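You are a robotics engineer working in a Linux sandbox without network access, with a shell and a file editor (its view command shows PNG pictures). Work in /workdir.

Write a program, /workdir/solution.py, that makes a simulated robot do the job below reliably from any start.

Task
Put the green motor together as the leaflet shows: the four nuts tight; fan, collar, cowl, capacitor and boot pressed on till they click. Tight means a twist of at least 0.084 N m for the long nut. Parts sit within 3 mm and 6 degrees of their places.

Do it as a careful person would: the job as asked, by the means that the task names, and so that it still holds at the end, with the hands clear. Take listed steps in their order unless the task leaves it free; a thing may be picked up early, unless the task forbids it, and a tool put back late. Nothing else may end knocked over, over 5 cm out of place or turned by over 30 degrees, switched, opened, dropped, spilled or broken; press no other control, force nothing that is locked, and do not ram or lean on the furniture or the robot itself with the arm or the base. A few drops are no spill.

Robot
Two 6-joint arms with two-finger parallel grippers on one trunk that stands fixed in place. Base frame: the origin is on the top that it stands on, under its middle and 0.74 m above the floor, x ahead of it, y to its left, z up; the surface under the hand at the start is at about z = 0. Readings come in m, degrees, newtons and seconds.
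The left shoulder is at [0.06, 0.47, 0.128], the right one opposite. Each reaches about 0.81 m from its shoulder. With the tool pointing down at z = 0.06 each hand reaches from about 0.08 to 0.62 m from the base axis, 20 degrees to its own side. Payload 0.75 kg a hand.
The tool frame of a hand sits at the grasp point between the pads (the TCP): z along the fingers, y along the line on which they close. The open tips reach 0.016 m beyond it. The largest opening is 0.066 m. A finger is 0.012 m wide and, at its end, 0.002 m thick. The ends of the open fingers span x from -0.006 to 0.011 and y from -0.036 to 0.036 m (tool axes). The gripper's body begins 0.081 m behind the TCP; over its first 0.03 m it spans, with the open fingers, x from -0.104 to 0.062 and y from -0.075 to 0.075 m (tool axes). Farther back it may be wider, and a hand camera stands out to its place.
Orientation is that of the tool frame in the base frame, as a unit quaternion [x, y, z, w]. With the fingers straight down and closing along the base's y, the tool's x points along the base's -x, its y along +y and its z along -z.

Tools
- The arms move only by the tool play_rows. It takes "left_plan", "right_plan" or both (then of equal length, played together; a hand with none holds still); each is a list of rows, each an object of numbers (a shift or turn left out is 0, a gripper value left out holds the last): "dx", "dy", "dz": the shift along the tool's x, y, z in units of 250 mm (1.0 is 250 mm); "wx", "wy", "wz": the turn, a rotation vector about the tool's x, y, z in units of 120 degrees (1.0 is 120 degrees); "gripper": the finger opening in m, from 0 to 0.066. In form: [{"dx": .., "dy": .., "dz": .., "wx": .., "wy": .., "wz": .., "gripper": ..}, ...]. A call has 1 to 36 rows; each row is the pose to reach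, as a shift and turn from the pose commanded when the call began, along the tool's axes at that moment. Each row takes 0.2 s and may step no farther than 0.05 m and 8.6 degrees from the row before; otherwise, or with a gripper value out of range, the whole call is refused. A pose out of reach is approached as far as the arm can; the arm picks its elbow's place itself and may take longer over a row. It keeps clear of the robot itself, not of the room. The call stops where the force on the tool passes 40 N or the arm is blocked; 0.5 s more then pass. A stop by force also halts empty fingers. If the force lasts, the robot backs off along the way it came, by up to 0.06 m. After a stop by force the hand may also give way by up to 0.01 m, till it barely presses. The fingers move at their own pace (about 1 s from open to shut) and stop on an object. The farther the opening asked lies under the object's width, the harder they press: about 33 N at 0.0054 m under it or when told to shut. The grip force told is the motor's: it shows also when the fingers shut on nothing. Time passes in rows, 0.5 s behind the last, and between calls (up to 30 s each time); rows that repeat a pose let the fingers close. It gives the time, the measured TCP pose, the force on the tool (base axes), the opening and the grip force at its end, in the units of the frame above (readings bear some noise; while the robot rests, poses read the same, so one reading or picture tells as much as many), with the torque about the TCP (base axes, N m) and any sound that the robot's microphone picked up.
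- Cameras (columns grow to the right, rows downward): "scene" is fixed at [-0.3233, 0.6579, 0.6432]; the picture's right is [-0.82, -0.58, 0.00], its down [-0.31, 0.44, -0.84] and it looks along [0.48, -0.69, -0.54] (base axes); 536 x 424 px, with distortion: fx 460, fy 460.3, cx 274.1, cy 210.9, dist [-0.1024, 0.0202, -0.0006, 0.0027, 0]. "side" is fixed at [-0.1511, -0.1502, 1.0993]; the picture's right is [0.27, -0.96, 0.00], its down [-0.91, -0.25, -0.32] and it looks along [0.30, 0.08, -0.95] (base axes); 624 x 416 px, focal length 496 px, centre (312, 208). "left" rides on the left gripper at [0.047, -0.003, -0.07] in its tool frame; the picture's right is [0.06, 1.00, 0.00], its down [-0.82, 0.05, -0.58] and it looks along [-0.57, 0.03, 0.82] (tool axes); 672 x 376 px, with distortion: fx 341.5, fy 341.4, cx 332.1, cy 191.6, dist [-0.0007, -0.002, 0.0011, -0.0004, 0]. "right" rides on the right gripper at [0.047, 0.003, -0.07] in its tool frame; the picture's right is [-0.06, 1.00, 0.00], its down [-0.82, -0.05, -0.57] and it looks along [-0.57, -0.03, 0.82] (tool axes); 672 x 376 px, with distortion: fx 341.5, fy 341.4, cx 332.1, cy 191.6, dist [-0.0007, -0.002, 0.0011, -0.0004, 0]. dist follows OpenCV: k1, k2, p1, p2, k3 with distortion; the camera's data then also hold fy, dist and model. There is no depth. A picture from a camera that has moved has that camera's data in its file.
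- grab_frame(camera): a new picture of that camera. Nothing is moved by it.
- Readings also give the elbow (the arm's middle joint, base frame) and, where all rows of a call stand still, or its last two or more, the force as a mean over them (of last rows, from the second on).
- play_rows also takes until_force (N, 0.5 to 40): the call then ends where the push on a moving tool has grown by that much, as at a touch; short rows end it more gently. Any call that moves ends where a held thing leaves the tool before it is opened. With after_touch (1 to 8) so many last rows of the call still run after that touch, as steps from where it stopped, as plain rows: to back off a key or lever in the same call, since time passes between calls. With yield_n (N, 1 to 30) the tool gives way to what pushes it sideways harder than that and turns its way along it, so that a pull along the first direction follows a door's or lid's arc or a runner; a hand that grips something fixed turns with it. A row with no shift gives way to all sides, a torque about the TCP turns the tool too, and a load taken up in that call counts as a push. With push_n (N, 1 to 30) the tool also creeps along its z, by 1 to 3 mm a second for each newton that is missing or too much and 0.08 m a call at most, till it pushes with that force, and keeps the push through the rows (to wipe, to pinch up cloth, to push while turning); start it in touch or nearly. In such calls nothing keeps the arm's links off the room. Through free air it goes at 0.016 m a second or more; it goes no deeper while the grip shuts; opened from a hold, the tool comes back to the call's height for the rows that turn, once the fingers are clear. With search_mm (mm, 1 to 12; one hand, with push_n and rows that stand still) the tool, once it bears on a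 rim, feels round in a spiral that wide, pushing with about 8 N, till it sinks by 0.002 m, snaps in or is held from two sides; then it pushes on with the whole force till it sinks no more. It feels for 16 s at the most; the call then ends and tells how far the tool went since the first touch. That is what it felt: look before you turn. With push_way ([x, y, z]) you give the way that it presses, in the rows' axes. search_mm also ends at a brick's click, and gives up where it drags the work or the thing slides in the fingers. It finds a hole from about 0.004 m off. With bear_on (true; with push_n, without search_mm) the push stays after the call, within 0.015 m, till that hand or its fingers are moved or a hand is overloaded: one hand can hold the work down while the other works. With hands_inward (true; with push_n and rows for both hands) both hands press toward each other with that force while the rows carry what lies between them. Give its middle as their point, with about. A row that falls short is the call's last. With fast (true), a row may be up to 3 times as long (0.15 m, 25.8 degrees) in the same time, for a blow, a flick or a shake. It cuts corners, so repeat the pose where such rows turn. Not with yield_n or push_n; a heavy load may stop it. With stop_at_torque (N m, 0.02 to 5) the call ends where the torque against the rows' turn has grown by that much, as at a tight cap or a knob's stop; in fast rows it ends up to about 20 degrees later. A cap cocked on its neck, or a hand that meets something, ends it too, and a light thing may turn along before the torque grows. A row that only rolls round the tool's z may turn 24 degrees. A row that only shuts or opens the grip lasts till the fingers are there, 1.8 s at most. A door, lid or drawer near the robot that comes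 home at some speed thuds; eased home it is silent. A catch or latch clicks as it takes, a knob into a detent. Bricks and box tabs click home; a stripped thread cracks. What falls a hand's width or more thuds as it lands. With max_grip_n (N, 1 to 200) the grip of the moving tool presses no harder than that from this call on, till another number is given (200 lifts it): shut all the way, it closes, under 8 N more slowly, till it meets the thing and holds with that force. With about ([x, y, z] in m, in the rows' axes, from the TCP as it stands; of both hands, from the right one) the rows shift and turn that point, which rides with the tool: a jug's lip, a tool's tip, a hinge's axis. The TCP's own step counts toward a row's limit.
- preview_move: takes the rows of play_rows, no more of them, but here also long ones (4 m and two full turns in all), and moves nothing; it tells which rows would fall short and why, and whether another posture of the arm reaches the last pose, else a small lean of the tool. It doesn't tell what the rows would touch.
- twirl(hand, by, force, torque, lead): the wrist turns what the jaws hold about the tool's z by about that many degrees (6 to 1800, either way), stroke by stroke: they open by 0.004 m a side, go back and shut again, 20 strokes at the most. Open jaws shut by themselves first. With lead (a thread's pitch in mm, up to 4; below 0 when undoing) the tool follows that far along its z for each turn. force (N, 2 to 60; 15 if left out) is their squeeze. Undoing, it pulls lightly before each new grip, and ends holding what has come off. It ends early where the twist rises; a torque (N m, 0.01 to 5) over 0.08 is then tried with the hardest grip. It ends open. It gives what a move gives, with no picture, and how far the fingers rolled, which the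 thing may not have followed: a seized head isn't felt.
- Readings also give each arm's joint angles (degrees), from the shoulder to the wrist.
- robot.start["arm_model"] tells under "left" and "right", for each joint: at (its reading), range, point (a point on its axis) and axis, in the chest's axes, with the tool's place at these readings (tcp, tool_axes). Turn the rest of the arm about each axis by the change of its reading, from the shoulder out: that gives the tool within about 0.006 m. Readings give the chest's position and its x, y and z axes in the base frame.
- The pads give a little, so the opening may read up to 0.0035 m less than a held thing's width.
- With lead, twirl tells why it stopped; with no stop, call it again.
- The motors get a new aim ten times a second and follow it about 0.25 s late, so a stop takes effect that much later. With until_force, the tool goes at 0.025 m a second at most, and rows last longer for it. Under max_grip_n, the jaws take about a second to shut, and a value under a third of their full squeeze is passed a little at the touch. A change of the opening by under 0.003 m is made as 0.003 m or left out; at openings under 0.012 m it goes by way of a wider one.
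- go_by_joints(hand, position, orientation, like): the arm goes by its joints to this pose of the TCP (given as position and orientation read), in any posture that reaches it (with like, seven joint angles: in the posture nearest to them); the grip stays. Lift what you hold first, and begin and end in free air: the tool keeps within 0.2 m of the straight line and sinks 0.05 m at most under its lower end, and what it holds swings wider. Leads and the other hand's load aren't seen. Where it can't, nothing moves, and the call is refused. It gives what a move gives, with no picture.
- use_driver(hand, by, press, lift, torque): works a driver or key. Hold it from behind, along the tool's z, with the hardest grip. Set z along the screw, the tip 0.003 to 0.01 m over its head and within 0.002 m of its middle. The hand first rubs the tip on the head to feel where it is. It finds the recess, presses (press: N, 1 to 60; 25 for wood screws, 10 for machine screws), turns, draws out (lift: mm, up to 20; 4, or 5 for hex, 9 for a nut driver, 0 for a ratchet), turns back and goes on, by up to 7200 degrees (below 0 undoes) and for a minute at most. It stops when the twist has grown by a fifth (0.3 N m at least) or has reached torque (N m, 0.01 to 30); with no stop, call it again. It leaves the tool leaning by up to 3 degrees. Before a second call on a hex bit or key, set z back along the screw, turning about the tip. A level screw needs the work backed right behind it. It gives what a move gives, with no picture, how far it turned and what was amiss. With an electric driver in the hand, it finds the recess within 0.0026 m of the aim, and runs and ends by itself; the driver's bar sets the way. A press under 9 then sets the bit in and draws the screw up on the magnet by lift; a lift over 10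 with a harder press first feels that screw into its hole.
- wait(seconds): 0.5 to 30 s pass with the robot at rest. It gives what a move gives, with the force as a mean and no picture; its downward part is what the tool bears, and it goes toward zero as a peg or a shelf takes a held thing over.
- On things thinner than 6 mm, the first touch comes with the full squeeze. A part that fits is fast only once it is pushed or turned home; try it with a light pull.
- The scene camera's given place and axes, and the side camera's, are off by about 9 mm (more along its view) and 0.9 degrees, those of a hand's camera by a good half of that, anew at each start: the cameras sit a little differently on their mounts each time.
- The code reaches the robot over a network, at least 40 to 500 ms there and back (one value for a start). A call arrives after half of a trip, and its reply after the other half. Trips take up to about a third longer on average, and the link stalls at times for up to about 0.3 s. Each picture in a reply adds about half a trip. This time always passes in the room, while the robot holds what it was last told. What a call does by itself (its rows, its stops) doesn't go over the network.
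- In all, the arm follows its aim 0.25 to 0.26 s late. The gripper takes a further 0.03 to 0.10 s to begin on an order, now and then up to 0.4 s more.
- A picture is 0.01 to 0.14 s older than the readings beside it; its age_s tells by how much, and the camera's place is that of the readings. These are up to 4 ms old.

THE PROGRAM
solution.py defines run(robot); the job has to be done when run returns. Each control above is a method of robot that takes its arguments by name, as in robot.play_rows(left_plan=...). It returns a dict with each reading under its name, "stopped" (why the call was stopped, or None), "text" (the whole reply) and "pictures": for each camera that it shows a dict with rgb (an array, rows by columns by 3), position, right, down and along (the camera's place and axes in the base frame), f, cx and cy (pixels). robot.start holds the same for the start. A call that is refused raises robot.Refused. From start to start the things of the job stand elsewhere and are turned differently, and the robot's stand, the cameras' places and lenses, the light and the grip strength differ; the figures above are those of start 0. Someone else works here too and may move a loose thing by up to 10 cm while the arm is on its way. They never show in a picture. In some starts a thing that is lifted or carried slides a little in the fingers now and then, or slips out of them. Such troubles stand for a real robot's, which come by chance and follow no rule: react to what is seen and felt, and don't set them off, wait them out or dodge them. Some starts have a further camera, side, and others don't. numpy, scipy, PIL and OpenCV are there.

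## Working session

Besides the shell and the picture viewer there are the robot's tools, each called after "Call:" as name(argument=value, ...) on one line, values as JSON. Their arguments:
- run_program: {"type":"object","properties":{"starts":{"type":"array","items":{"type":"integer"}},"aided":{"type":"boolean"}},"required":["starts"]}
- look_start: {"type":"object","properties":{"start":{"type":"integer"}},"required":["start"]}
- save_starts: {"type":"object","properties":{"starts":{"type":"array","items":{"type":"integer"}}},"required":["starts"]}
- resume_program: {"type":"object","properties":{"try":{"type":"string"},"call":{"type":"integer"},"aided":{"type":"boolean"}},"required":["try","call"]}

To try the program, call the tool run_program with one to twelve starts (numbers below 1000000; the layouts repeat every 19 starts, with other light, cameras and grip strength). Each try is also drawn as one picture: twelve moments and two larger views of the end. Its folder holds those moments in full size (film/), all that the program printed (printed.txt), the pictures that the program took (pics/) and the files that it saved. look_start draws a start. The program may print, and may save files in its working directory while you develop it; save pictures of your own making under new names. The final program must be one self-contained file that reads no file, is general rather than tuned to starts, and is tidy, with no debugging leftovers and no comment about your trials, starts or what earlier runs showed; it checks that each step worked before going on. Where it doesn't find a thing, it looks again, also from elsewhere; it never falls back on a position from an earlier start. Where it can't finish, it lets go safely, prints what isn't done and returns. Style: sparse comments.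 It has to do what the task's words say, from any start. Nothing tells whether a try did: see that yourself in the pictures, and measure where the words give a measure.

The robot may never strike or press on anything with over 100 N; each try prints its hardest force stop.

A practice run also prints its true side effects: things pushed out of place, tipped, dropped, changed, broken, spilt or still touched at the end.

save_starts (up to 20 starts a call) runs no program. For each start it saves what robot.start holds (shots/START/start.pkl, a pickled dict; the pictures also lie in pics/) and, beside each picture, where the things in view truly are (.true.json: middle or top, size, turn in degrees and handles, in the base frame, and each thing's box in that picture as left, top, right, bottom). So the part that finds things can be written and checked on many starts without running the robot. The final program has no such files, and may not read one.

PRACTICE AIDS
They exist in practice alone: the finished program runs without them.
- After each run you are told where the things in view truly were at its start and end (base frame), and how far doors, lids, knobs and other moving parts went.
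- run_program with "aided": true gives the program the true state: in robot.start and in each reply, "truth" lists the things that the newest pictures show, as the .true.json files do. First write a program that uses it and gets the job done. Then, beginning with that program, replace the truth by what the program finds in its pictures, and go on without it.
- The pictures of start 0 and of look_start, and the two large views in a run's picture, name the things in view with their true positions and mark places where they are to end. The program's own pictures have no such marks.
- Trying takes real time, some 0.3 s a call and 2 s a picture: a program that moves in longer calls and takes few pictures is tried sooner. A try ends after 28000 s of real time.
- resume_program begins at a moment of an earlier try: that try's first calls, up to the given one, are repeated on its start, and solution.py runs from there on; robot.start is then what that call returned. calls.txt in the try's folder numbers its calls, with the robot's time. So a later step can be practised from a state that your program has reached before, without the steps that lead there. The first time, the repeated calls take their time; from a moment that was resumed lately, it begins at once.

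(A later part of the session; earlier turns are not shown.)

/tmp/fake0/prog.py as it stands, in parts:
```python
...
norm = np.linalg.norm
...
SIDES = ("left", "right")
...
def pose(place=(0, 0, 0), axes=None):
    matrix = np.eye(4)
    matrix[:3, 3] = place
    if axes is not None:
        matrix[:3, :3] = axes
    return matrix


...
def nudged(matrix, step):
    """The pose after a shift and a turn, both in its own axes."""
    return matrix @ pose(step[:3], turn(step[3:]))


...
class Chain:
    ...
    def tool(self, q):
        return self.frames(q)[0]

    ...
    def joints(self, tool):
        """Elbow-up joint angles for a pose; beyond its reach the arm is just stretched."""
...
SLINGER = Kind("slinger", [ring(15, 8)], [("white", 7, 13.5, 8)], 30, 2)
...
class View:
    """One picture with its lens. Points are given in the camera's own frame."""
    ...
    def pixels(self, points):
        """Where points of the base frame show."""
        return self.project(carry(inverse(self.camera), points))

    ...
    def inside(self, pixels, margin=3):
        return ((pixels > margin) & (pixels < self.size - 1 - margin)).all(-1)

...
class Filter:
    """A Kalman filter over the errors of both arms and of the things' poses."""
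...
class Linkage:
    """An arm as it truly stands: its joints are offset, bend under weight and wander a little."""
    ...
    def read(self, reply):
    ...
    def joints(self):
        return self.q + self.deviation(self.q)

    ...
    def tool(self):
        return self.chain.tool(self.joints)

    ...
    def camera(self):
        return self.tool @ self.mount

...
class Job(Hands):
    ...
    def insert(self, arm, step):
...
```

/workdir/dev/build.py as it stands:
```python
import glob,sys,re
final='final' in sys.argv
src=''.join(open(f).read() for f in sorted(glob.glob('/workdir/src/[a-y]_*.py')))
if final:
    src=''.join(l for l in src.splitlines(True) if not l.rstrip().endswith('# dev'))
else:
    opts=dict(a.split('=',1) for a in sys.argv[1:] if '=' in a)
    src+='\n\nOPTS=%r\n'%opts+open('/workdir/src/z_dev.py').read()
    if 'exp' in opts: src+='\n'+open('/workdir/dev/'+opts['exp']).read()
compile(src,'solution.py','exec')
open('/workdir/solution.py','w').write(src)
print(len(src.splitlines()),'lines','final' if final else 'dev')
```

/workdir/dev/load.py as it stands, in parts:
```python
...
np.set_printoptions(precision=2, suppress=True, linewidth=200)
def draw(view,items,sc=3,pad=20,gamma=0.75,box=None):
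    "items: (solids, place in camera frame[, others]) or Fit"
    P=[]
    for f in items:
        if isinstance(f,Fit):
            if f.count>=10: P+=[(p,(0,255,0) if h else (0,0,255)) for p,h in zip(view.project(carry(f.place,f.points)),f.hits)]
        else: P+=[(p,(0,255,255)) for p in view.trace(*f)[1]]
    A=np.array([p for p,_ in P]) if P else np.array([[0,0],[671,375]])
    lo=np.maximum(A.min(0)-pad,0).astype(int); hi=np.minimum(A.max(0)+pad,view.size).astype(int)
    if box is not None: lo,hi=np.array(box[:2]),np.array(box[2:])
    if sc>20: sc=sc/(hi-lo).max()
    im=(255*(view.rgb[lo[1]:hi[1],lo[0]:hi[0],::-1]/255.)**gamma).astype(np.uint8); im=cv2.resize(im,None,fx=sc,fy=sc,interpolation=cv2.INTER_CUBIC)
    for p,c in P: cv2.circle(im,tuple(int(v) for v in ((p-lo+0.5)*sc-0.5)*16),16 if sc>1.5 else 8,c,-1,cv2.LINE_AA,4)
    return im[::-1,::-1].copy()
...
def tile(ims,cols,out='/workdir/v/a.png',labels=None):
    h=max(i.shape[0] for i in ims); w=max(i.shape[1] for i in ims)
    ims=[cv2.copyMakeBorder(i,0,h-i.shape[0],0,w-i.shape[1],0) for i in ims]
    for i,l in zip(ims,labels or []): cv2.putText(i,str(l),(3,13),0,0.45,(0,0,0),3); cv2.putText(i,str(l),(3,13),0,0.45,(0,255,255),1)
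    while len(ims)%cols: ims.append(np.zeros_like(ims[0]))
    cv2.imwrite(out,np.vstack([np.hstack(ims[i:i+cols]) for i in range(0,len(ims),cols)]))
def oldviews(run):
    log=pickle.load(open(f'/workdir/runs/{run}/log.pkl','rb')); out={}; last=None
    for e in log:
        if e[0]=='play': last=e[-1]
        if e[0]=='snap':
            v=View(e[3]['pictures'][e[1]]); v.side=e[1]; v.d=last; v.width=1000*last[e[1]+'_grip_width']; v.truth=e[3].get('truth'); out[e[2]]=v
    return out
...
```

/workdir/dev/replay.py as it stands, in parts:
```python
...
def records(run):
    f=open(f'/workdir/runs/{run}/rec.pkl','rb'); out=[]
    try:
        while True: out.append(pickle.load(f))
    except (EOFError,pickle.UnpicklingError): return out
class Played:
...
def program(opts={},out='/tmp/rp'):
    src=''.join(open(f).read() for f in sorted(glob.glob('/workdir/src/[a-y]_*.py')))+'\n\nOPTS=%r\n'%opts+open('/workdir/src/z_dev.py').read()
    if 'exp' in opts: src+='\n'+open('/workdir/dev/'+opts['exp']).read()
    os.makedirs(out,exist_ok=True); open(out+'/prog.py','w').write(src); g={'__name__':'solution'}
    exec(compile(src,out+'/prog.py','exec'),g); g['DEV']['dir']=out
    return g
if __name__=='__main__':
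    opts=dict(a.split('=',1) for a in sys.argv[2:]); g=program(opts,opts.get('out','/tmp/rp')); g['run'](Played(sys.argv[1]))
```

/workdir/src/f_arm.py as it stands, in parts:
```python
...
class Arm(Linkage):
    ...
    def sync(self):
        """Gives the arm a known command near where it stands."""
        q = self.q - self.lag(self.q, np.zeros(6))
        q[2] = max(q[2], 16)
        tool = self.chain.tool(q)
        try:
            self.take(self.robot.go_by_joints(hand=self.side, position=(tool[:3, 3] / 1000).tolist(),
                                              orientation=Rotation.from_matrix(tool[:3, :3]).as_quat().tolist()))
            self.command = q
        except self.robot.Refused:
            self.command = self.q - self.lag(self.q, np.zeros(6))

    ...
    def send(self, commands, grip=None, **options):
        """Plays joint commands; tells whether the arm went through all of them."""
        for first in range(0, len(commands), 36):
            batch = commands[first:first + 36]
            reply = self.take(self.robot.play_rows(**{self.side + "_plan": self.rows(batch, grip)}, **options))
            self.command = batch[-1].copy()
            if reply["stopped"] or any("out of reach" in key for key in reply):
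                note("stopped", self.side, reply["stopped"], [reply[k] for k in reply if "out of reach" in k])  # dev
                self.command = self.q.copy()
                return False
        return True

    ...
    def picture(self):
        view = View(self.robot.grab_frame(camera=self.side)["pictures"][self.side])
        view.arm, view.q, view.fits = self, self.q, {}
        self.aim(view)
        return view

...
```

```bash
cd /workdir; python dev/replay.py 008_start1 > /dev/null; grep -E "found nut|thing nut|Trace|Error|plan|END" /tmp/rp/log.txt | cut -c1-150; python dev/build.py
```

```text
[46 72s] found nut [154.98 236.15] 0.86 1.0
[46 72s] found nut [122.5  166.92] 0.87 1.0
[46 72s] found nut [116.55 128.5 ] 0.83 1.0
[46 72s] found nut [-39.4  159.83] 0.91 1.0
[46 72s]   thing nut loose  [157.55 234.     0.01] yaw 7.8 lean 0.0 [0.49 0.47 0.09]
[46 72s]   thing nut loose  [125.07 165.21  -0.04] yaw -4.6 lean 0.0 [0.48 0.45 0.09]
[46 72s]   thing nut loose  [119.14 126.97  -0.08] yaw 9.3 lean 0.0 [0.47 0.46 0.09]
[46 72s]   thing nut loose  [-35.59 157.94  -0.07] yaw 48.8 lean 0.0 [0.48 0.51 0.1 ]
[46 72s] plan rotor left 0.62 [177.49 155.06   8.92] tilt 10.0 [ 68.91  -7.92 116.64   1.2   61.34  -6.57]
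[47 72s] END cpu 44 real 44
1837 lines dev
```

Call:
run_program(starts=[0,2], aided=true)

```text
start 0: the program ran to its end; ended at 129 s after 74 calls; force stops 0; side effects: none; picture: runs/009_start0/film.png
truly, at the start (base frame, m): cleaned rotor middle [0.18, 0.155, 0.091], turned -90.0 degrees; white grease slinger middle [0.033, 0.115, 0.004], turned -114.0 degrees; sealed motor bearing middle [0.105, 0.096, 0.004], turned -101.0 degrees; green end shield middle [0.226, 0.321, 0.012], turned -85.0 degrees; black dust seal middle [-0.016, -0.101, 0.004], turned -105.0 degrees; brass spacer middle [-0.076, -0.132, 0.004], turned -65.0 degrees; long nut middle [0.143, 0.234, 0.007], turned -99.0 degrees; long nut middle [0.044, 0.288, 0.007], turned -93.0 degrees; long nut middle [-0.03, 0.096, 0.007], turned -67.0 degrees; long nut middle [0.091, 0.324, 0.007], turned -66.0 degrees; yellow cooling fan middle [0.087, -0.143, 0.011], turned -81.0 degrees; red fan collar middle [0.011, -0.345, 0.005], turned -126.0 degrees; black fan cowl middle [0.232, -0.315, 0.034], turned -112.0 degrees; white motor capacitor middle [0.208, -0.155, 0.028], turned -60.0 degrees; blue capacitor boot middle [0.083, -0.271, 0.008], turned -61.0 degrees; winding wire coil middle [0.5, -0.4, 0.009], turned -70.0 degrees
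truly, at the end (base frame, m): cleaned rotor middle [0.14, -0.02, 0.097], turned -89.0 degrees; white grease slinger middle [0.033, 0.115, 0.004], turned -114.0 degrees; sealed motor bearing middle [0.105, 0.096, 0.004], turned -101.0 degrees; green end shield middle [0.226, 0.321, 0.012], turned -85.0 degrees; black dust seal middle [-0.016, -0.101, 0.004], turned -105.0 degrees; brass spacer middle [-0.076, -0.132, 0.004], turned -65.0 degrees; long nut middle [0.143, 0.234, 0.007], turned -99.0 degrees; long nut middle [0.044, 0.288, 0.007], turned -93.0 degrees; long nut middle [-0.03, 0.096, 0.007], turned -67.0 degrees; long nut middle [0.091, 0.324, 0.007], turned -66.0 degrees; yellow cooling fan middle [0.087, -0.143, 0.011], turned -81.0 degrees; red fan collar middle [0.011, -0.345, 0.005], turned -126.0 degrees; black fan cowl middle [0.232, -0.315, 0.034], turned -112.0 degrees; white motor capacitor middle [0.208, -0.155, 0.028], turned -60.0 degrees; blue capacitor boot middle [0.083, -0.271, 0.008], turned -61.0 degrees; motor leaflet middle [0.401, 0.007, 0.133], turned -82.0 degrees
Traceback (most recent call last):
  File "solution.py", line 1833, in run
    else: _run(robot)
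          ~~~~^^^^^^^
  File "solution.py", line 1755, in run
    Job(robot).work()
    ~~~~~~~~~~~~~~~^^
  File "solution.py", line 1749, in work
    self.insert(self.fetch(step), step)
                ~~~~~~~~~~^^^^^^
  File "solution.py", line 1645, in fetch
    raise Trouble("the %s was not found" % kind.name)
<run_path>.Trouble: the slinger was not found

start 2: the program ran to its end; ended at 152 s after 86 calls; force stops 0; side effects: none; picture: runs/009_start2/film.png
truly, at the start (base frame, m): cleaned rotor middle [0.23, 0.155, 0.091], turned -90.0 degrees; white grease slinger middle [0.106, 0.034, 0.004], turned -86.0 degrees; sealed motor bearing middle [0.103, 0.094, 0.004], turned -84.0 degrees; green end shield middle [0.221, 0.268, 0.012], turned -81.0 degrees; black dust seal middle [0.177, -0.233, 0.004], turned -78.0 degrees; brass spacer middle [0.018, -0.136, 0.004], turned -104.0 degrees; long nut middle [0.034, 0.141, 0.007], turned -75.0 degrees; long nut middle [0.018, 0.251, 0.007], turned -108.0 degrees; long nut middle [0.091, 0.189, 0.007], turned -101.0 degrees; long nut middle [0.172, 0.347, 0.007], turned -96.0 degrees; yellow cooling fan middle [0.149, -0.137, 0.011], turned -84.0 degrees; red fan collar middle [0.113, -0.282, 0.005], turned -97.0 degrees; black fan cowl middle [0.342, -0.289, 0.034], turned -79.0 degrees; white motor capacitor middle [0.227, -0.17, 0.028], turned -97.0 degrees; blue capacitor boot middle [0.199, -0.335, 0.008], turned -118.0 degrees; stripped grey stator middle [0.56, 0.44, 0.024], turned -70.0 degrees
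truly, at the end (base frame, m): cleaned rotor middle [0.19, -0.02, 0.097], turned -105.0 degrees; white grease slinger middle [0.106, 0.034, 0.004], turned -86.0 degrees; sealed motor bearing middle [0.103, 0.094, 0.004], turned -84.0 degrees; green end shield middle [0.221, 0.268, 0.012], turned -81.0 degrees; black dust seal middle [0.177, -0.233, 0.004], turned -78.0 degrees; brass spacer middle [0.018, -0.136, 0.004], turned -104.0 degrees; long nut middle [0.034, 0.141, 0.007], turned -75.0 degrees; long nut middle [0.018, 0.251, 0.007], turned -108.0 degrees; long nut middle [0.091, 0.189, 0.007], turned -101.0 degrees; long nut middle [0.172, 0.347, 0.007], turned -96.0 degrees; yellow cooling fan middle [0.149, -0.137, 0.011], turned -84.0 degrees; red fan collar middle [0.113, -0.282, 0.005], turned -97.0 degrees; black fan cowl middle [0.342, -0.289, 0.034], turned -79.0 degrees; white motor capacitor middle [0.227, -0.17, 0.028], turned -97.0 degrees; blue capacitor boot middle [0.199, -0.335, 0.008], turned -118.0 degrees; motor leaflet middle [0.413, 0.052, 0.133], turned -85.0 degrees
Traceback (most recent call last):
  File "solution.py", line 1833, in run
    else: _run(robot)
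          ~~~~^^^^^^^
  File "solution.py", line 1755, in run
    Job(robot).work()
    ~~~~~~~~~~~~~~~^^
  File "solution.py", line 1749, in work
    self.insert(self.fetch(step), step)
                ~~~~~~~~~~^^^^^^
  File "solution.py", line 1655, in fetch
    self.take(arm, thing, tool)
    ~~~~~~~~~^^^^^^^^^^^^^^^^^^
  File "solution.py", line 1524, in take
    raise Trouble("the %s was not where it had been" % kind.name)
<run_path>.Trouble: the slinger was not where it had been
```

```bash
cd /workdir; sed -n '/===== rotor/,/Traceback/p' runs/009_start2/log.txt | cut -c1-210 | sed 's/truth cleaned/T/'; grep -E "thing (housing|rotor|slinger|bear)|arm " runs/009_start{0,2}/log.txt | cut -c17-200
```

```text
[46 66s] ===== rotor cpu 45 real 211
[46 66s] plan rotor left 0.94 [227.54 156.43   8.44] tilt 10.0 [ 62.04  -4.55 113.06  -0.4   61.5    2.2 ]
[46 66s] route 214.11 0 0 18 [30.0, np.float64(25.938926841939047)]
[48 99s] view 48 left rotor 0.82/0.8/1.0 | cowl 0.82/0.5/1.0
[50 102s] view 50 left rotor 0.86/0.9/1.0 | cowl 0.79/0.4/1.0
[51 104s] settle 0 [-0.12  0.57  1.12] [ 0.05 -0.02  0.17]
[52 104s] settle 1 [ 0.54 -0.53  1.31] [-0.2  -0.17  0.08]
[53 105s] settle 2 [ 0.51 -0.58  1.12] [-0.21 -0.18  0.07]
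[54 106s] settle 3 [-0.59  0.4  -1.64] [0.4  0.27 0.09]
[54 106s]   T rotor [230, 155, 91] z [0.008, 0.173] yaw -90.0 tilt 0
[54 106s]   truth sealed motor bearing [103, 94, 4] z [0.0, 0.008] yaw -84.0 tilt 0
[54 106s]   truth white motor capacitor [227, -170, 28] z [0.0, 0.056] yaw -97.0 tilt 0
[54 106s]   truth motor leaflet [413, 52, 133] z [0.0, 0.265] yaw -85.0 tilt 0
[55 106s] view 55 left rotor 0.87/0.9/1.0 | cowl 0.86/0.3/1.0
[55 106s] settle 0 [-0.56  0.35 -1.51] [0.35 0.27 0.13]
[56 107s] settle 1 [ 0.33 -0.21 -1.44] [ 0.2  -0.   -0.28]
[57 108s] settle 2 [ 0.78 -0.57  0.89] [-0.26 -0.14 -0.16]
[58 109s] closed rotor 9.6 33.0 [ 20.36   0.12 128.87]
[60 111s] feel rotor 1.0 0.83 1.0 [ 0.71 -0.54 -0.59 -0.48 -0.55 -0.12]
[60 111s] view 60 left rotor 0.83/0.9/1.0 X0
[60 111s] deliver 0.53 345 [75.29 24.06 72.63 -0.04 74.56  1.13]
[60 111s] route 286.24 0 0 18 [np.float64(5.425817950812018), np.float64(29.700000000000102)]
[62 117s] feel rotor 1.0 0.8 1.0 [-0.05  0.04 -0.11  0.04  0.04  0.  ]
[62 117s] view 62 left rotor 0.80/0.9/1.0 X0 | fan 0.90/0.7/0.9
[65 121s] feel rotor 1.0 0.79 1.0 [ 0.04 -0.04  0.04 -0.03 -0.03 -0.  ]
[65 121s] view 65 left rotor 0.79/0.9/1.0 X0 | ousing 0.82/0.3/0.9 | fan 0.84/0.7/0.9
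[66 122s] settle 0 [-3.67 -1.59 -1.61] [ 0.07  0.22 -0.43]
[67 123s] settle 1 [-0.94 -1.61 -0.32] [ 0.09 -0.55 -0.16]
[68 124s] settle 2 [-1.4   0.43  0.2 ] [ 0.4  -0.47 -0.15]
[69 124s] settle 3 [-0.15  1.44  0.2 ] [ 0.59 -0.73 -0.14]
[70 125s] settle 4 [ 1.44 -1.84  1.35] [-0.15 -1.06  0.25]
[71 126s] settle 5 [ 0.94 -0.7   1.36] [ 0.06 -1.    0.23]
[71 126s]   T rotor [190, -20, 156] z [0.073, 0.239] yaw -105.0 tilt 0
[71 126s]   truth sealed motor bearing [103, 94, 4] z [0.0, 0.008] yaw -84.0 tilt 0
[71 126s]   truth white motor capacitor [227, -170, 28] z [0.0, 0.056] yaw -97.0 tilt 0
[71 126s]   truth motor leaflet [413, 52, 133] z [0.0, 0.265] yaw -85.0 tilt 0
[72 126s] feel rotor 1.0 0.77 1.0 [-0.1   0.17 -0.06  0.12  0.08  0.  ]
[72 126s] view 72 left rotor 0.77/0.9/1.0 X0 | ousing 0.82/0.3/0.9 | fan 0.79/0.7/0.9
[72 126s] settle 0 [ 0.97 -0.87  1.35] [-0.09 -1.04  0.21]
[73 127s] settle 1 [-1.   -0.55  1.1 ] [-0.03 -0.7   0.17]
[74 128s] settle 2 [-0.89  0.59  0.3 ] [ 0.2  -0.77 -0.04]
[75 129s] settle 3 [1.55 1.16 0.39] [ 0.31 -1.22  0.37]
[75 129s] ===== gate rotor cpu 48 real 368
[76 130s] gate 66.0 foot 58.5 off [ 1.76 -1.01 -0.5 ] [ 2.1 -5.4 -4.1]
[77 133s] near 20.16 [ 0.8 -0.6 -5.2]
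[78 134s] seat 14.45 [ 0.3 -0.3  2.3]
[79 134s] feel rotor 1.0 0.75 1.0 [-1.11  1.5   0.28  0.56  0.43  0.03]
[79 134s] view 79 left rotor 0.75/0.9/1.0 X0 | ousing 0.78/0.4/0.9 | spacer 0.76/0.9/1.0
[79 134s]   T rotor [190, -21, 97] z [0.014, 0.18] yaw -105.0 tilt 1
[79 134s]   truth sealed motor bearing [103, 94, 4] z [0.0, 0.008] yaw -84.0 tilt 0
[79 134s]   truth white motor capacitor [227, -170, 28] z [0.0, 0.056] yaw -97.0 tilt 0
[79 134s]   truth motor leaflet [413, 52, 133] z [0.0, 0.265] yaw -85.0 tilt 0
[83 138s] view 83 left ousing 0.80/0.4/0.9 | rotor 0.84/0.6/1.0 | fan 0.79/0.4/1.0 | cowl 0.85/0.5/1.0 | acitor 0.91/0.6/1.0 | spacer 0.81/1.0/1.0
[83 138s] placed rotor [  0.14  -0.01  14.05  -0.15   0.01 -15.  ]
[83 138s]   T rotor [190, -20, 97] z [0.014, 0.179] yaw -105.0 tilt 0
[83 138s]   truth sealed motor bearing [103, 94, 4] z [0.0, 0.008] yaw -84.0 tilt 0
[83 138s]   truth white motor capacitor [227, -170, 28] z [0.0, 0.056] yaw -97.0 tilt 0
[83 138s]   truth motor leaflet [413, 52, 133] z [0.0, 0.265] yaw -85.0 tilt 0
[83 138s] ===== slinger cpu 49 real 400
[83 138s] plan slinger right 4.19 [99.32 95.63  0.06] tilt 0.0 [86.04 52.41 46.41  0.   81.19 -3.96]
[83 138s] route 174.05 70 0 18 [np.float64(4.178844721210174), 30.0]
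[84 146s] route 153.06 0 0 18 [30.0, np.float64(19.453462306374085)]
[86 152s] found bearing [100.26  95.6 ] 0.84 1.0
[86 152s] view 86 right block 0.69/0.3/0.0 s8 | linger 0.27/1.0/0.4 X0 | nut 0.82/1.0/1.0
[86 152s] Traceback (most recent call last):
log.txt:[46 65s]   thing housing fixed  [142.2  -22.54   0.18] yaw -0.1 lean 0.1 [0.49 0.48 0.09]
log.txt:[46 65s]   thing slinger loose MISSED [ 34.77 113.66  -0.27] yaw 1.6 lean 0.1 [0.45 0.43 0.09]
log.txt:[46 65s]   thing bearing loose  [107.41  94.1   -0.  ] yaw 0.6 lean 0.0 [0.45 0.43 0.09]
log.txt:[46 65s]   thing rotor loose  [182.85 152.43   8.61] yaw -0.0 lean 0.6 [0.5  0.5  0.24]
log.txt:[46 65s]   arm left [-1.02 -0.22  0.21  4.04 -1.11 -1.17  0.    0.01  0.    0.11 -0.1   0.  ] [ 45.29   5.71 -63.2 ] [ 0.07  0.35  0.04 -0.31 -0.08 -0.18] [-0.12  0.34 -0.18 -0
log.txt:[46 65s]   arm right [ 0.66 -0.13 -0.2  -2.44 -0.59 -0.39  0.    0.01  0.01  0.01 -0.06 -0.  ] [ 48.71   1.   -65.78] [-0.    0.17  0.06 -0.13 -0.15 -0.31] [-0.08  0.14  0.05  
log.txt:[46 66s]   thing housing fixed  [188.22 -18.6    0.13] yaw 0.2 lean 0.0 [0.54 0.53 0.09]
log.txt:[46 66s]   thing slinger loose  [99.36 95.67  0.07] yaw 3.3 lean 0.1 [0.49 0.48 0.09]
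log.txt:[46 66s]   thing rotor loose  [227.54 156.43   8.44] yaw -0.3 lean 0.8 [0.56 0.59 0.27]
log.txt:[46 66s]   arm left [-0.15 -0.36  0.27 -0.25  0.88  2.01  0.    0.02  0.01  0.1  -0.28 -0.  ] [ 44.98  -1.32 -66.49] [ 0.56  0.28 -0.45 -0.3   0.34  0.14] [ 0.28  0.52 -0.12  0
log.txt:[46 66s]   arm right [-0.08 -0.46  0.05  1.74 -0.72  2.55  0.   -0.01  0.02  0.14  0.02 -0.  ] [ 47.92   1.72 -74.39] [ 0.09  0.23  0.2  -0.12 -0.   -0.1 ] [-0.    0.08 -0.1   
```

```bash
cd /workdir; cat > dev/jlog.py <<'E'
"""Reconstructs joint commands and readings from a record."""
import sys; sys.path.insert(0,'/workdir/dev')
from replay import *
g=program(); globals().update({k:v for k,v in g.items() if k[0]!='_'})
def moves(run):
    r=records(run); F=Filter(); A={s:Linkage(s,r[0],F) for s in SIDES}; C={s:A[s].q.copy() for s in SIDES}; out=[]
    for i,(n,k,d) in enumerate(r[1:],1):
        if isinstance(d,tuple) or n=='grab_frame': continue
        q0={s:A[s].q.copy() for s in SIDES}
        for s in SIDES: A[s].read(d)
        if n=='go_by_joints':
            s=k['hand']; C[s]=A[s].chain.joints(pose(1000*np.array(k['position']),Rotation.from_quat(k['orientation']).as_matrix()))
        if n=='play_rows':
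            for s in SIDES:
                if k.get(s+'_plan'):
                    T=A[s].chain.tool(C[s]); cs=[A[s].chain.joints(nudged(T,np.array([w.get(x,0) for x in('dx','dy','dz','wx','wy','wz')])*np.repeat([250,120],3))) for w in k[s+'_plan']]
                    out.append(dict(i=i,side=s,c0=C[s],cs=np.array(cs),q0=q0[s],q=A[s].q.copy(),F=A[s].force,kw={a:b for a,b in k.items() if 'plan' not in a},chain=A[s].chain,d=d)); C[s]=cs[-1]
                    if d['stopped']: C[s]=A[s].q.copy()
    return out
if __name__=='__main__':
    np.set_printoptions(precision=2,suppress=True,floatmode='fixed',sign=' ')
    for m in moves(sys.argv[1]):
        if int(sys.argv[2])<=m['i']<=int(sys.argv[3]): print(m['i'],len(m['cs']),'dc',(m['cs'][-1]-m['c0']).clip(-9,9),'dq',(m['q']-m['q0']).clip(-9,9),'q-c',m['q']-m['cs'][-1])
E
python dev/jlog.py 009_start2 47 82; python dev/jlog.py 009_start0 47 70;  grep settle runs/009_start0/log.txt
```

```text
47 13 dc [ 9.00  9.00  4.34 -0.43 -9.00  1.99] dq [ 9.00  9.00  3.93 -0.29 -9.00  1.40] q-c [-0.08  0.19 -0.20 -0.02  0.50 -0.01]
49 6 dc [ 0.05  1.88  3.19 -0.12 -4.66 -0.52] dq [ 0.01  1.89  3.32  0.01 -4.63 -0.20] q-c [-0.11  0.20 -0.06  0.11  0.53  0.31]
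51 5 dc [ 0.00  1.69  2.09 -0.09 -3.79  0.42] dq [ 0.03  1.89  2.12 -0.09 -4.03 -0.10] q-c [-0.09  0.40 -0.03  0.10  0.28 -0.21]
52 1 dc [ 0.00 -1.01 -0.57  0.00  0.56  0.14] dq [ 0.01 -0.03  0.04  0.00  0.28  0.10] q-c [-0.08  1.38  0.59  0.11  0.00 -0.25]
53 1 dc [-0.00 -0.08 -0.08 -0.05  0.00  0.08] dq [-0.01 -0.01 -0.03 -0.00  0.05 -0.00] q-c [-0.09  1.44  0.63  0.16  0.06 -0.32]
54 1 dc [ 0.00 -0.07 -0.06  0.00 -0.39  0.06] dq [-0.03 -0.39 -0.03 -0.11 -0.32  0.00] q-c [-0.11  1.13  0.66  0.05  0.13 -0.38]
56 1 dc [ 0.00  1.06  0.00  0.24  0.40  0.07] dq [ 0.02  0.01 -0.02  0.11  0.28  0.40] q-c [-0.09  0.08  0.64 -0.08  0.00 -0.05]
57 1 dc [ 0.00  0.18  0.00  0.00 -0.28 -0.63] dq [ 0.09  0.35  0.03 -0.10  0.09  0.00] q-c [ 0.00  0.24  0.67 -0.19  0.38  0.58]
58 1 dc [ 0.00  0.00  0.00 -0.00  0.00  0.00] dq [ 0.01 -0.00 -0.01  0.11 -0.36  0.00] q-c [ 0.02  0.24  0.65 -0.08  0.02  0.58]
59 6 dc [ 0.00 -3.01 -5.20 -0.00  6.66  0.00] dq [ 0.05 -1.24 -4.15 -0.13  6.34  0.00] q-c [ 0.06  2.01  1.70 -0.21 -0.31  0.58]
61 23 dc [ 9.00  9.00 -9.00  0.27  9.00 -1.23] dq [ 9.00  9.00 -9.00  0.61  9.00 -1.60] q-c [-0.08  2.65  0.88  0.13  0.20  0.21]
63 1 dc [ 0.00 -0.17 -0.66 -0.27  0.31  0.64] dq [-0.00 -0.16 -0.21 -0.30  0.03  0.10] q-c [-0.08  2.66  1.32  0.09 -0.08 -0.32]
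64 10 dc [ 0.00 -3.55  9.00  0.12 -9.00  0.09] dq [ 0.03 -3.26  9.00 -0.09 -9.00  0.00] q-c [-0.05  2.95  0.37 -0.11  0.65 -0.41]
66 1 dc [-0.97 -0.32  1.03  0.16 -0.96  0.17] dq [-0.41 -0.73  1.81 -0.00 -1.57  0.30] q-c [ 0.51  2.53  1.16 -0.28  0.04 -0.28]
67 1 dc [ 0.00  1.81 -0.29  0.73 -0.00 -0.94] dq [-0.17  0.03  0.18  0.81 -0.03 -0.40] q-c [ 0.34  0.76  1.63 -0.19  0.01  0.26]
68 1 dc [-0.00  0.00 -0.00  0.28 -0.43 -0.18] dq [ 0.01  0.09 -0.01  0.00 -0.40  0.00] q-c [ 0.35  0.85  1.62 -0.47  0.03  0.45]
69 1 dc [ 0.00 -0.00  0.00  0.17  0.28 -0.12] dq [-0.01  0.02 -0.01  0.30 -0.12  0.00] q-c [ 0.34  0.86  1.61 -0.34 -0.36  0.57]
70 1 dc [ 0.00  0.00 -0.00 -0.00  0.19 -0.30] dq [-0.02  0.12 -0.06  0.19  0.73 -0.40] q-c [ 0.32  0.99  1.55 -0.15  0.17  0.47]
71 1 dc [ 0.00 -0.00  0.00 -0.31 -0.37  0.88] dq [-0.02  0.02 -0.01 -0.01 -0.22  0.00] q-c [ 0.30  1.01  1.54  0.16  0.31 -0.41]
73 1 dc [ 0.00  0.00 -0.00 -0.09 -0.16  0.09] dq [-0.02  0.01 -0.06 -0.31 -0.11  0.00] q-c [ 0.28  1.02  1.48 -0.06  0.36 -0.50]
74 1 dc [ 0.00 -0.00  0.00  0.49  0.00  0.08] dq [-0.02  0.01 -0.15  0.09 -0.06  0.20] q-c [ 0.26  1.04  1.33 -0.46  0.30 -0.38]
75 1 dc [ 0.00  0.00 -0.00  0.10  0.35 -0.89] dq [-0.02  0.01  0.01  0.53  0.01 -0.40] q-c [ 0.24  1.04  1.34 -0.03 -0.04  0.11]
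76 5 dc [ 1.00 -1.77  2.65 -1.51 -2.37  1.48] dq [ 0.37 -0.16  2.20 -1.31 -2.22  0.90] q-c [-0.39  2.65  0.88  0.17  0.10 -0.47]
77 8 dc [-0.05  2.03  7.11  0.04 -7.45 -0.00] dq [ 0.27  0.36  6.76 -0.21 -7.21  0.10] q-c [-0.07  0.98  0.53 -0.08  0.34 -0.37]
78 5 dc [ 0.00 -0.00  1.07  0.12 -1.25 -0.63] dq [-0.03  0.18  0.80 -0.01 -0.89  0.10] q-c [-0.10  1.16  0.26 -0.21  0.70  0.36]
80 1 dc [ 0.00  0.00 -0.00  0.00  0.00  0.00] dq [ 0.02 -0.04  0.22  0.01 -0.91  0.00] q-c [-0.08  1.12  0.49 -0.21 -0.21  0.36]
81 5 dc [ 0.00 -1.35 -4.96 -0.00  4.39 -0.00] dq [ 0.02 -0.93 -3.79  0.21  4.02 -0.20] q-c [-0.07  1.54  1.65  0.00 -0.58  0.16]
47 14 dc [ 9.00  9.00  7.72  1.50 -9.00 -7.38] dq [ 9.00  9.00  7.60  1.40 -9.00 -7.10] q-c [-0.08  0.39 -0.16 -0.18  0.38  0.39]
49 5 dc [-0.68  1.59  3.19  0.00 -5.03 -0.11] dq [-0.40  1.51  3.35  0.30 -5.03 -0.40] q-c [ 0.20  0.31  0.01  0.12  0.38  0.10]
51 4 dc [ 0.74  1.79  2.02 -0.03 -3.87  0.33] dq [ 0.29  2.00  1.66 -0.10 -3.56  0.10] q-c [-0.25  0.52 -0.35  0.05  0.69 -0.13]
53 1 dc [ 0.00 -0.00  0.00 -0.00  0.00  0.00] dq [ 0.13  0.02  0.29 -0.29 -0.52  0.40] q-c [-0.12  0.54 -0.06 -0.24  0.18  0.27]
54 6 dc [ 0.00 -2.94 -6.22 -0.33  6.77  0.54] dq [-0.04 -1.87 -4.41 -0.22  6.58  0.00] q-c [-0.16  1.61  1.75 -0.13 -0.02 -0.27]
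56 24 dc [ 9.00  9.00 -9.00 -2.08  9.00  9.00] dq [ 9.00  9.00 -9.00 -1.88  9.00  9.00] q-c [-0.14  2.96  0.37  0.07  0.43 -0.10]
58 1 dc [-0.60 -0.30 -1.13  0.00  0.38  0.08] dq [-0.13 -0.23 -0.28  0.09  0.44  0.10] q-c [ 0.32  3.03  1.22  0.16  0.49 -0.08]
59 10 dc [ 0.00 -2.93  9.00  0.02 -9.00  0.15] dq [-0.02 -2.70  9.00 -0.21 -9.00  0.20] q-c [ 0.30  3.27 -0.16 -0.07  0.86 -0.02]
61 1 dc [ 0.00 -0.33  1.09  0.26 -0.91  0.12] dq [-0.03 -0.67  1.50  0.09 -1.26  0.10] q-c [ 0.27  2.93  0.26 -0.24  0.51 -0.05]
62 1 dc [ 0.00  1.84  0.32  0.03 -0.31  0.00] dq [ 0.04  0.03  0.53  0.22 -0.39  0.00] q-c [ 0.31  1.12  0.46 -0.05  0.43 -0.05]
63 1 dc [ 0.00 -0.00  0.00 -0.27 -0.15  0.07] dq [-0.11  0.03  0.08 -0.00 -0.04 -0.10] q-c [ 0.21  1.15  0.54  0.22  0.55 -0.22]
64 1 dc [ 0.00 -0.00  0.00  0.00 -0.13 -0.49] dq [-0.01  0.04 -0.02 -0.00  0.02  0.00] q-c [ 0.20  1.19  0.52  0.21  0.69  0.28]
65 1 dc [ 0.00 -0.00  0.00  0.00 -0.10 -0.02] dq [-0.01  0.00  0.02 -0.00 -0.08  0.00] q-c [ 0.19  1.19  0.54  0.21  0.71  0.29]
67 5 dc [ 0.43  0.10  1.77 -0.00 -1.56  0.49] dq [-0.02 -0.03  1.91  0.03 -2.07  0.10] q-c [-0.26  1.07  0.69  0.24  0.19 -0.10]
68 8 dc [-0.03  0.50  6.88 -0.03 -7.38  0.16] dq [ 0.20  0.49  6.57 -0.30 -7.17  0.20] q-c [-0.03  1.06  0.38 -0.03  0.41 -0.06]
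69 5 dc [-0.42  0.19  1.04  0.08 -1.25  0.00] dq [-0.04  0.07  0.94  0.09 -1.16  0.00] q-c [ 0.35  0.94  0.27 -0.02  0.50 -0.06]
[51 102s] settle 0 [ 0.23  0.55 -0.47] [-0.14 -0.19  0.01]
[52 102s] settle 0 [ 0.05  0.69 -0.47] [-0.13 -0.16  0.02]
[61 116s] settle 0 [-0.34 -0.02 -3.14] [0.2  0.13 0.02]
[62 117s] settle 1 [ 1.25 -0.35 -0.  ] [ 0.07 -0.11  0.08]
[63 118s] settle 2 [ 0.34 -0.71  0.69] [-0.   -0.1   0.07]
[64 119s] settle 3 [ 0.24 -0.75  0.92] [-0.04 -0.1   0.06]
[65 120s] settle 4 [ 0.11 -0.43  1.02] [ 0.02 -0.09  0.05]
[66 120s] settle 0 [-0.2  -0.06  0.89] [ 0.11 -0.07  0.03]
```

```bash
cd /workdir; python - <<'E'
import pickle,numpy as np
np.set_printoptions(precision=2,suppress=True,floatmode='fixed',sign=' ',linewidth=200)
o=pickle.load(open('runs/006_start0/out.pkl','rb'))
L=[e for e in o if e[0]=='left']; R=[e for e in o if e[0]=='right']
for l,r in zip(L,R):
    print('%-6s'%l[1],'%5.2f'%(l[3]-L[0][3])[0],l[4]-l[3],r[4]-r[3])
E
```

```text
ramp    0.00 [ 0.10  1.87  0.02 -0.04  0.32  0.37] [-0.16  0.09  0.29 -0.14  0.01  0.26]
ramp    0.25 [-0.19  1.56  0.34 -0.20 -0.02  0.09] [-0.37  0.01  0.52 -0.07 -0.18 -0.08]
ramp    0.50 [-0.20  1.36  0.50 -0.30 -0.04 -0.06] [-0.32  0.29  0.73 -0.15 -0.17 -0.08]
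ramp    0.75 [-0.32  1.09  0.78 -0.29 -0.35 -0.15] [-0.28  0.03  0.97 -0.23 -0.38 -0.27]
ramp    1.00 [-0.37  0.76  1.10 -0.08 -0.23 -0.06] [-0.29  0.08  1.00 -0.19 -0.19 -0.39]
ramp    1.25 [-0.26  0.56  1.24 -0.31 -0.42  0.06] [-0.22 -0.04  1.11 -0.35 -0.35 -0.36]
ramp    1.50 [-0.26  0.36  1.35 -0.09 -0.36 -0.29] [-0.46  0.00  1.04 -0.12 -0.20 -0.45]
ramp    1.25 [ 0.05  0.61  0.91  0.09 -0.02  0.01] [-0.21  0.26  0.76  0.13  0.07 -0.20]
ramp    1.00 [ 0.28  0.82  0.58  0.34  0.35  0.25] [ 0.06  0.58  0.49  0.12  0.33  0.17]
ramp    0.75 [ 0.14  1.14  0.40  0.21  0.03  0.06] [ 0.18  0.65  0.26  0.19 -0.01  0.19]
ramp    0.50 [ 0.23  1.31  0.24  0.29  0.24  0.12] [ 0.20  0.88  0.13  0.16  0.19  0.32]
ramp    0.25 [ 0.32  1.55  0.20  0.14  0.17  0.06] [ 0.43  0.86  0.17 -0.17  0.12  0.36]
ramp    0.00 [ 0.15  1.84  0.05  0.21  0.26 -0.13] [ 0.36  1.06 -0.03  0.17  0.29  0.24]
ramp   -0.25 [ 0.32  1.66  0.31  0.11 -0.02  0.26] [ 0.30  0.76  0.20  0.23  0.02  0.26]
ramp   -0.50 [ 0.24  1.89  0.08  0.19  0.21  0.16] [ 0.26  0.90  0.09  0.31  0.22  0.29]
ramp   -0.75 [ 0.39  1.73  0.29  0.09 -0.05  0.28] [ 0.32  0.95  0.15  0.08 -0.03  0.21]
ramp   -1.00 [ 0.16  1.91  0.07  0.33  0.23  0.04] [ 0.25  1.07  0.04  0.15  0.19  0.12]
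ramp   -1.25 [ 0.31  1.68  0.35  0.23 -0.03  0.16] [ 0.29  0.89 -0.05 -0.07  0.31  0.19]
ramp   -1.00 [ 0.06  1.39  0.73 -0.02 -0.38 -0.09] [ 0.05  0.54  0.42 -0.35  0.11 -0.04]
ramp   -0.75 [-0.18  1.14  0.97 -0.32 -0.29 -0.17] [-0.17  0.31  0.64 -0.25 -0.09 -0.24]
ramp   -0.50 [-0.24  0.87  1.19 -0.26 -0.28 -0.12] [-0.14  0.07  0.84 -0.27 -0.02 -0.30]
ramp   -0.25 [-0.31  0.68  1.20 -0.18 -0.30 -0.15] [-0.28  0.13  1.03 -0.30 -0.24 -0.36]
ramp    0.00 [-0.28  0.42  0.98 -0.01 -0.09 -0.07] [-0.24 -0.02  1.22 -0.19 -0.49  0.04]
wait    0.00 [-0.32  0.46  0.87  0.15  0.01 -0.19] [-0.19  0.24  0.95 -0.24 -0.16  0.02]
wait    0.00 [-0.26  0.47  0.80  0.08 -0.04 -0.14] [-0.18  0.15  0.90 -0.21 -0.18  0.02]
step    2.00 [-0.09  0.12  1.44 -0.25 -0.53 -0.39] [-0.35 -0.24  1.28 -0.11 -0.33 -0.43]
wait    2.00 [-0.06  0.19  1.32 -0.25 -0.48 -0.20] [-0.32  0.01  1.04 -0.05 -0.09 -0.42]
step   -2.00 [ 0.00  1.89 -0.18  0.09  0.40  0.33] [ 0.23  1.16 -0.20  0.42  0.39  0.15]
wait   -2.00 [ 0.01  1.68  0.30 -0.07  0.09  0.33] [ 0.20  0.77  0.14  0.20  0.15  0.14]
step    2.00 [ 0.04  0.23  1.39 -0.20 -0.34 -0.57] [-0.28 -0.18  1.19 -0.30 -0.16 -0.38]
wait    2.00 [ 0.07  0.27  1.26 -0.19 -0.26 -0.47] [-0.28  0.08  1.00 -0.06  0.04 -0.37]
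step   -2.00 [-0.12  1.82  0.10  0.25  0.21  0.24] [ 0.33  0.95 -0.02  0.27  0.23  0.24]
wait   -2.00 [-0.11  1.87  0.06  0.15  0.26  0.23] [ 0.28  0.88  0.11  0.19  0.08  0.22]
step    2.00 [ 0.07  0.57  0.55 -0.13  0.41 -0.35] [-0.26 -0.20  1.27 -0.12 -0.20 -0.34]
step   -2.00 [ 0.08  2.22 -0.78  0.06  0.82  0.14] [ 0.40  0.85  0.10  0.17  0.29  0.35]
step    2.00 [-0.15  0.38  0.93 -0.30  0.04 -0.70] [-0.12 -0.28  1.36 -0.27 -0.39 -0.08]
step   -2.00 [-0.18  1.89 -0.18  0.22  0.57  0.32] [ 0.52  0.97  0.05  0.34  0.25  0.56]
dither  0.00 [ 0.06  0.92  0.84 -0.19 -0.32  0.15] [-0.12  0.25  0.71  0.13 -0.05 -0.21]
dither  0.00 [-0.02  1.06  0.69 -0.00  0.13 -0.07] [ 0.02  0.57  0.59  0.09  0.08 -0.06]
dither  0.00 [ 0.04  0.93  0.64 -0.10 -0.19 -0.02] [-0.01  0.51  0.56 -0.16  0.05  0.00]
dither  0.00 [-0.11  1.10  0.24 -0.14  0.35 -0.01] [-0.04  0.53  0.50 -0.04 -0.13 -0.08]
dither  0.00 [-0.02  1.05  0.73 -0.14 -0.08  0.17] [-0.09  0.49  0.68 -0.01  0.13 -0.13]
dither  0.00 [ 0.06  1.26  0.70 -0.05  0.24 -0.16] [ 0.06  0.53  0.50 -0.09  0.18 -0.11]
dither  0.00 [-0.03  0.81  0.97  0.08 -0.55  0.09] [ 0.02  0.49  0.62 -0.23 -0.08  0.23]
dither  0.00 [-0.04  1.01  0.83 -0.25  0.09  0.20] [-0.16  0.58  0.50  0.09  0.16  0.02]
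slow    0.00 [ 0.08  1.87  0.23  0.28  0.15  0.22] [ 0.28  0.95  0.20  0.12 -0.07  0.19]
slow    0.00 [-0.34  0.42  1.10 -0.20 -0.07 -0.41] [-0.43  0.07  1.06 -0.05 -0.24 -0.29]
slow    0.00 [ 0.09  1.90  0.13  0.21  0.12  0.23] [ 0.32  0.89  0.11  0.20  0.17  0.45]
slow    0.00 [-0.29  0.55  0.76 -0.13  0.23 -0.35] [-0.15  0.01  1.08 -0.31 -0.14  0.08]
slow    0.00 [ 0.18  1.71  0.48  0.24 -0.19  0.16] [ 0.41  1.04  0.04  0.25  0.34  0.51]
slow    0.00 [-0.11  0.25  1.37 -0.33 -0.35 -0.03] [-0.30 -0.06  1.28 -0.19 -0.51 -0.11]
```

```bash
cd /workdir; cat > dev/crops.py <<'E'
"""crops.py RUN KIND [n]: replays a run and tiles the closest views of a kind with the fit drawn on."""
import sys; sys.path.insert(0,'/workdir/dev')
from replay import *
import numpy as np, cv2
def collect(run,opts={}):
    g=program(opts); g['DEV']['draw']=False; out=[]; old=g['note_fit']
    def nf(view,thing,fit): out.append((view,thing,fit,view.camera.copy(),thing.pose.copy(),thing.state)); old(view,thing,fit)
    g['note_fit']=nf; g['run'](Played(run)); return g,out
E
python - <<'E'
import cv2,numpy as np,pickle,sys
sys.path.insert(0,'/workdir/dev')
exec(open('/workdir/dev/load.py').read())
from replay import records
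ims=[]
for run,p in (('009_start0',(33,115,4)),('009_start2',(106,34,4)),('008_start1',(148,79,4)),('009_start2',(103,94,4))):
    r=records(run); c=[]
    for i,(n,k,d) in enumerate(r[1:],1):
        if n=='grab_frame':
            v=View(d['pictures'][k['camera']]); px=v.pixels(np.array(p,float)); D=norm(v.camera[:3,3]-p)
            if v.inside(px,25) and 200<px[0]<470: c.append((D,i,v,px))
    for D,i,v,px in sorted(c,key=lambda x:x[0])[:2]:
        x,y=px.astype(int); im=cv2.copyMakeBorder(v.rgb,80,80,80,80,0)[y+20:y+140,x+20:x+140,::-1]; ims.append(cv2.resize(im[::-1,::-1],None,fx=3,fy=3,interpolation=cv2.INTER_CUBIC))
tile(ims,4)
E
```

```text
(no output)
```

View /workdir/v/a.png

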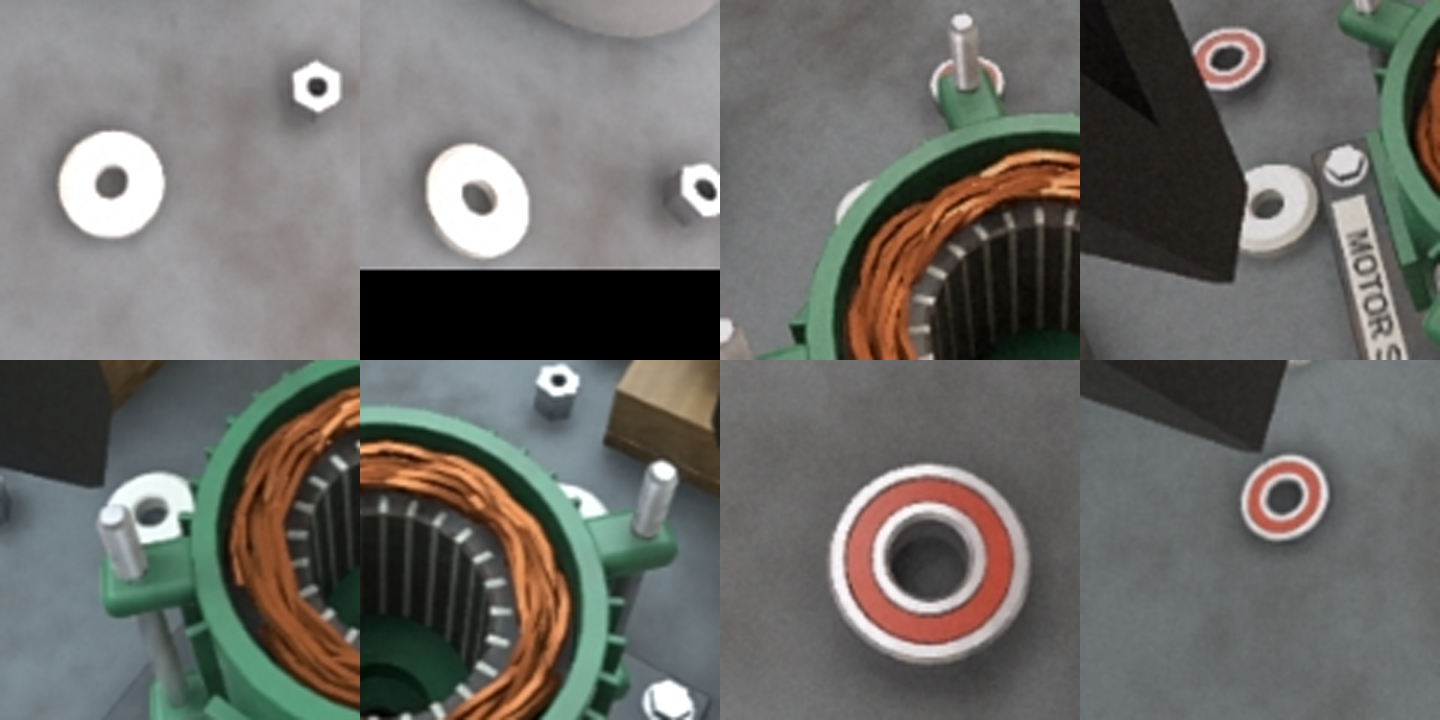

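```bash
cd /workdir; cat > /tmp/t.py <<'E'
import sys; sys.path.insert(0,'/workdir/dev')
from crops import *
g,out=collect('009_start0'); globals().update({k:v for k,v in g.items() if k[0]!='_'})
src=open('/workdir/dev/load.py').read(); exec(src[src.index('def draw'):src.index('def oldviews')])
S=[o for o in out if o[1].kind is SLINGER and o[2].count>20]
tile([draw(o[0],[o[2]],300,pad=8,gamma=1.6) for o in S],5,labels=['%d %.2f p%.1f sw%.1f'%(o[0].number,o[2].score,o[2].paint,o[2].swell) for o in S])
E
python /tmp/t.py >/dev/null
```

```text
(no output)
```

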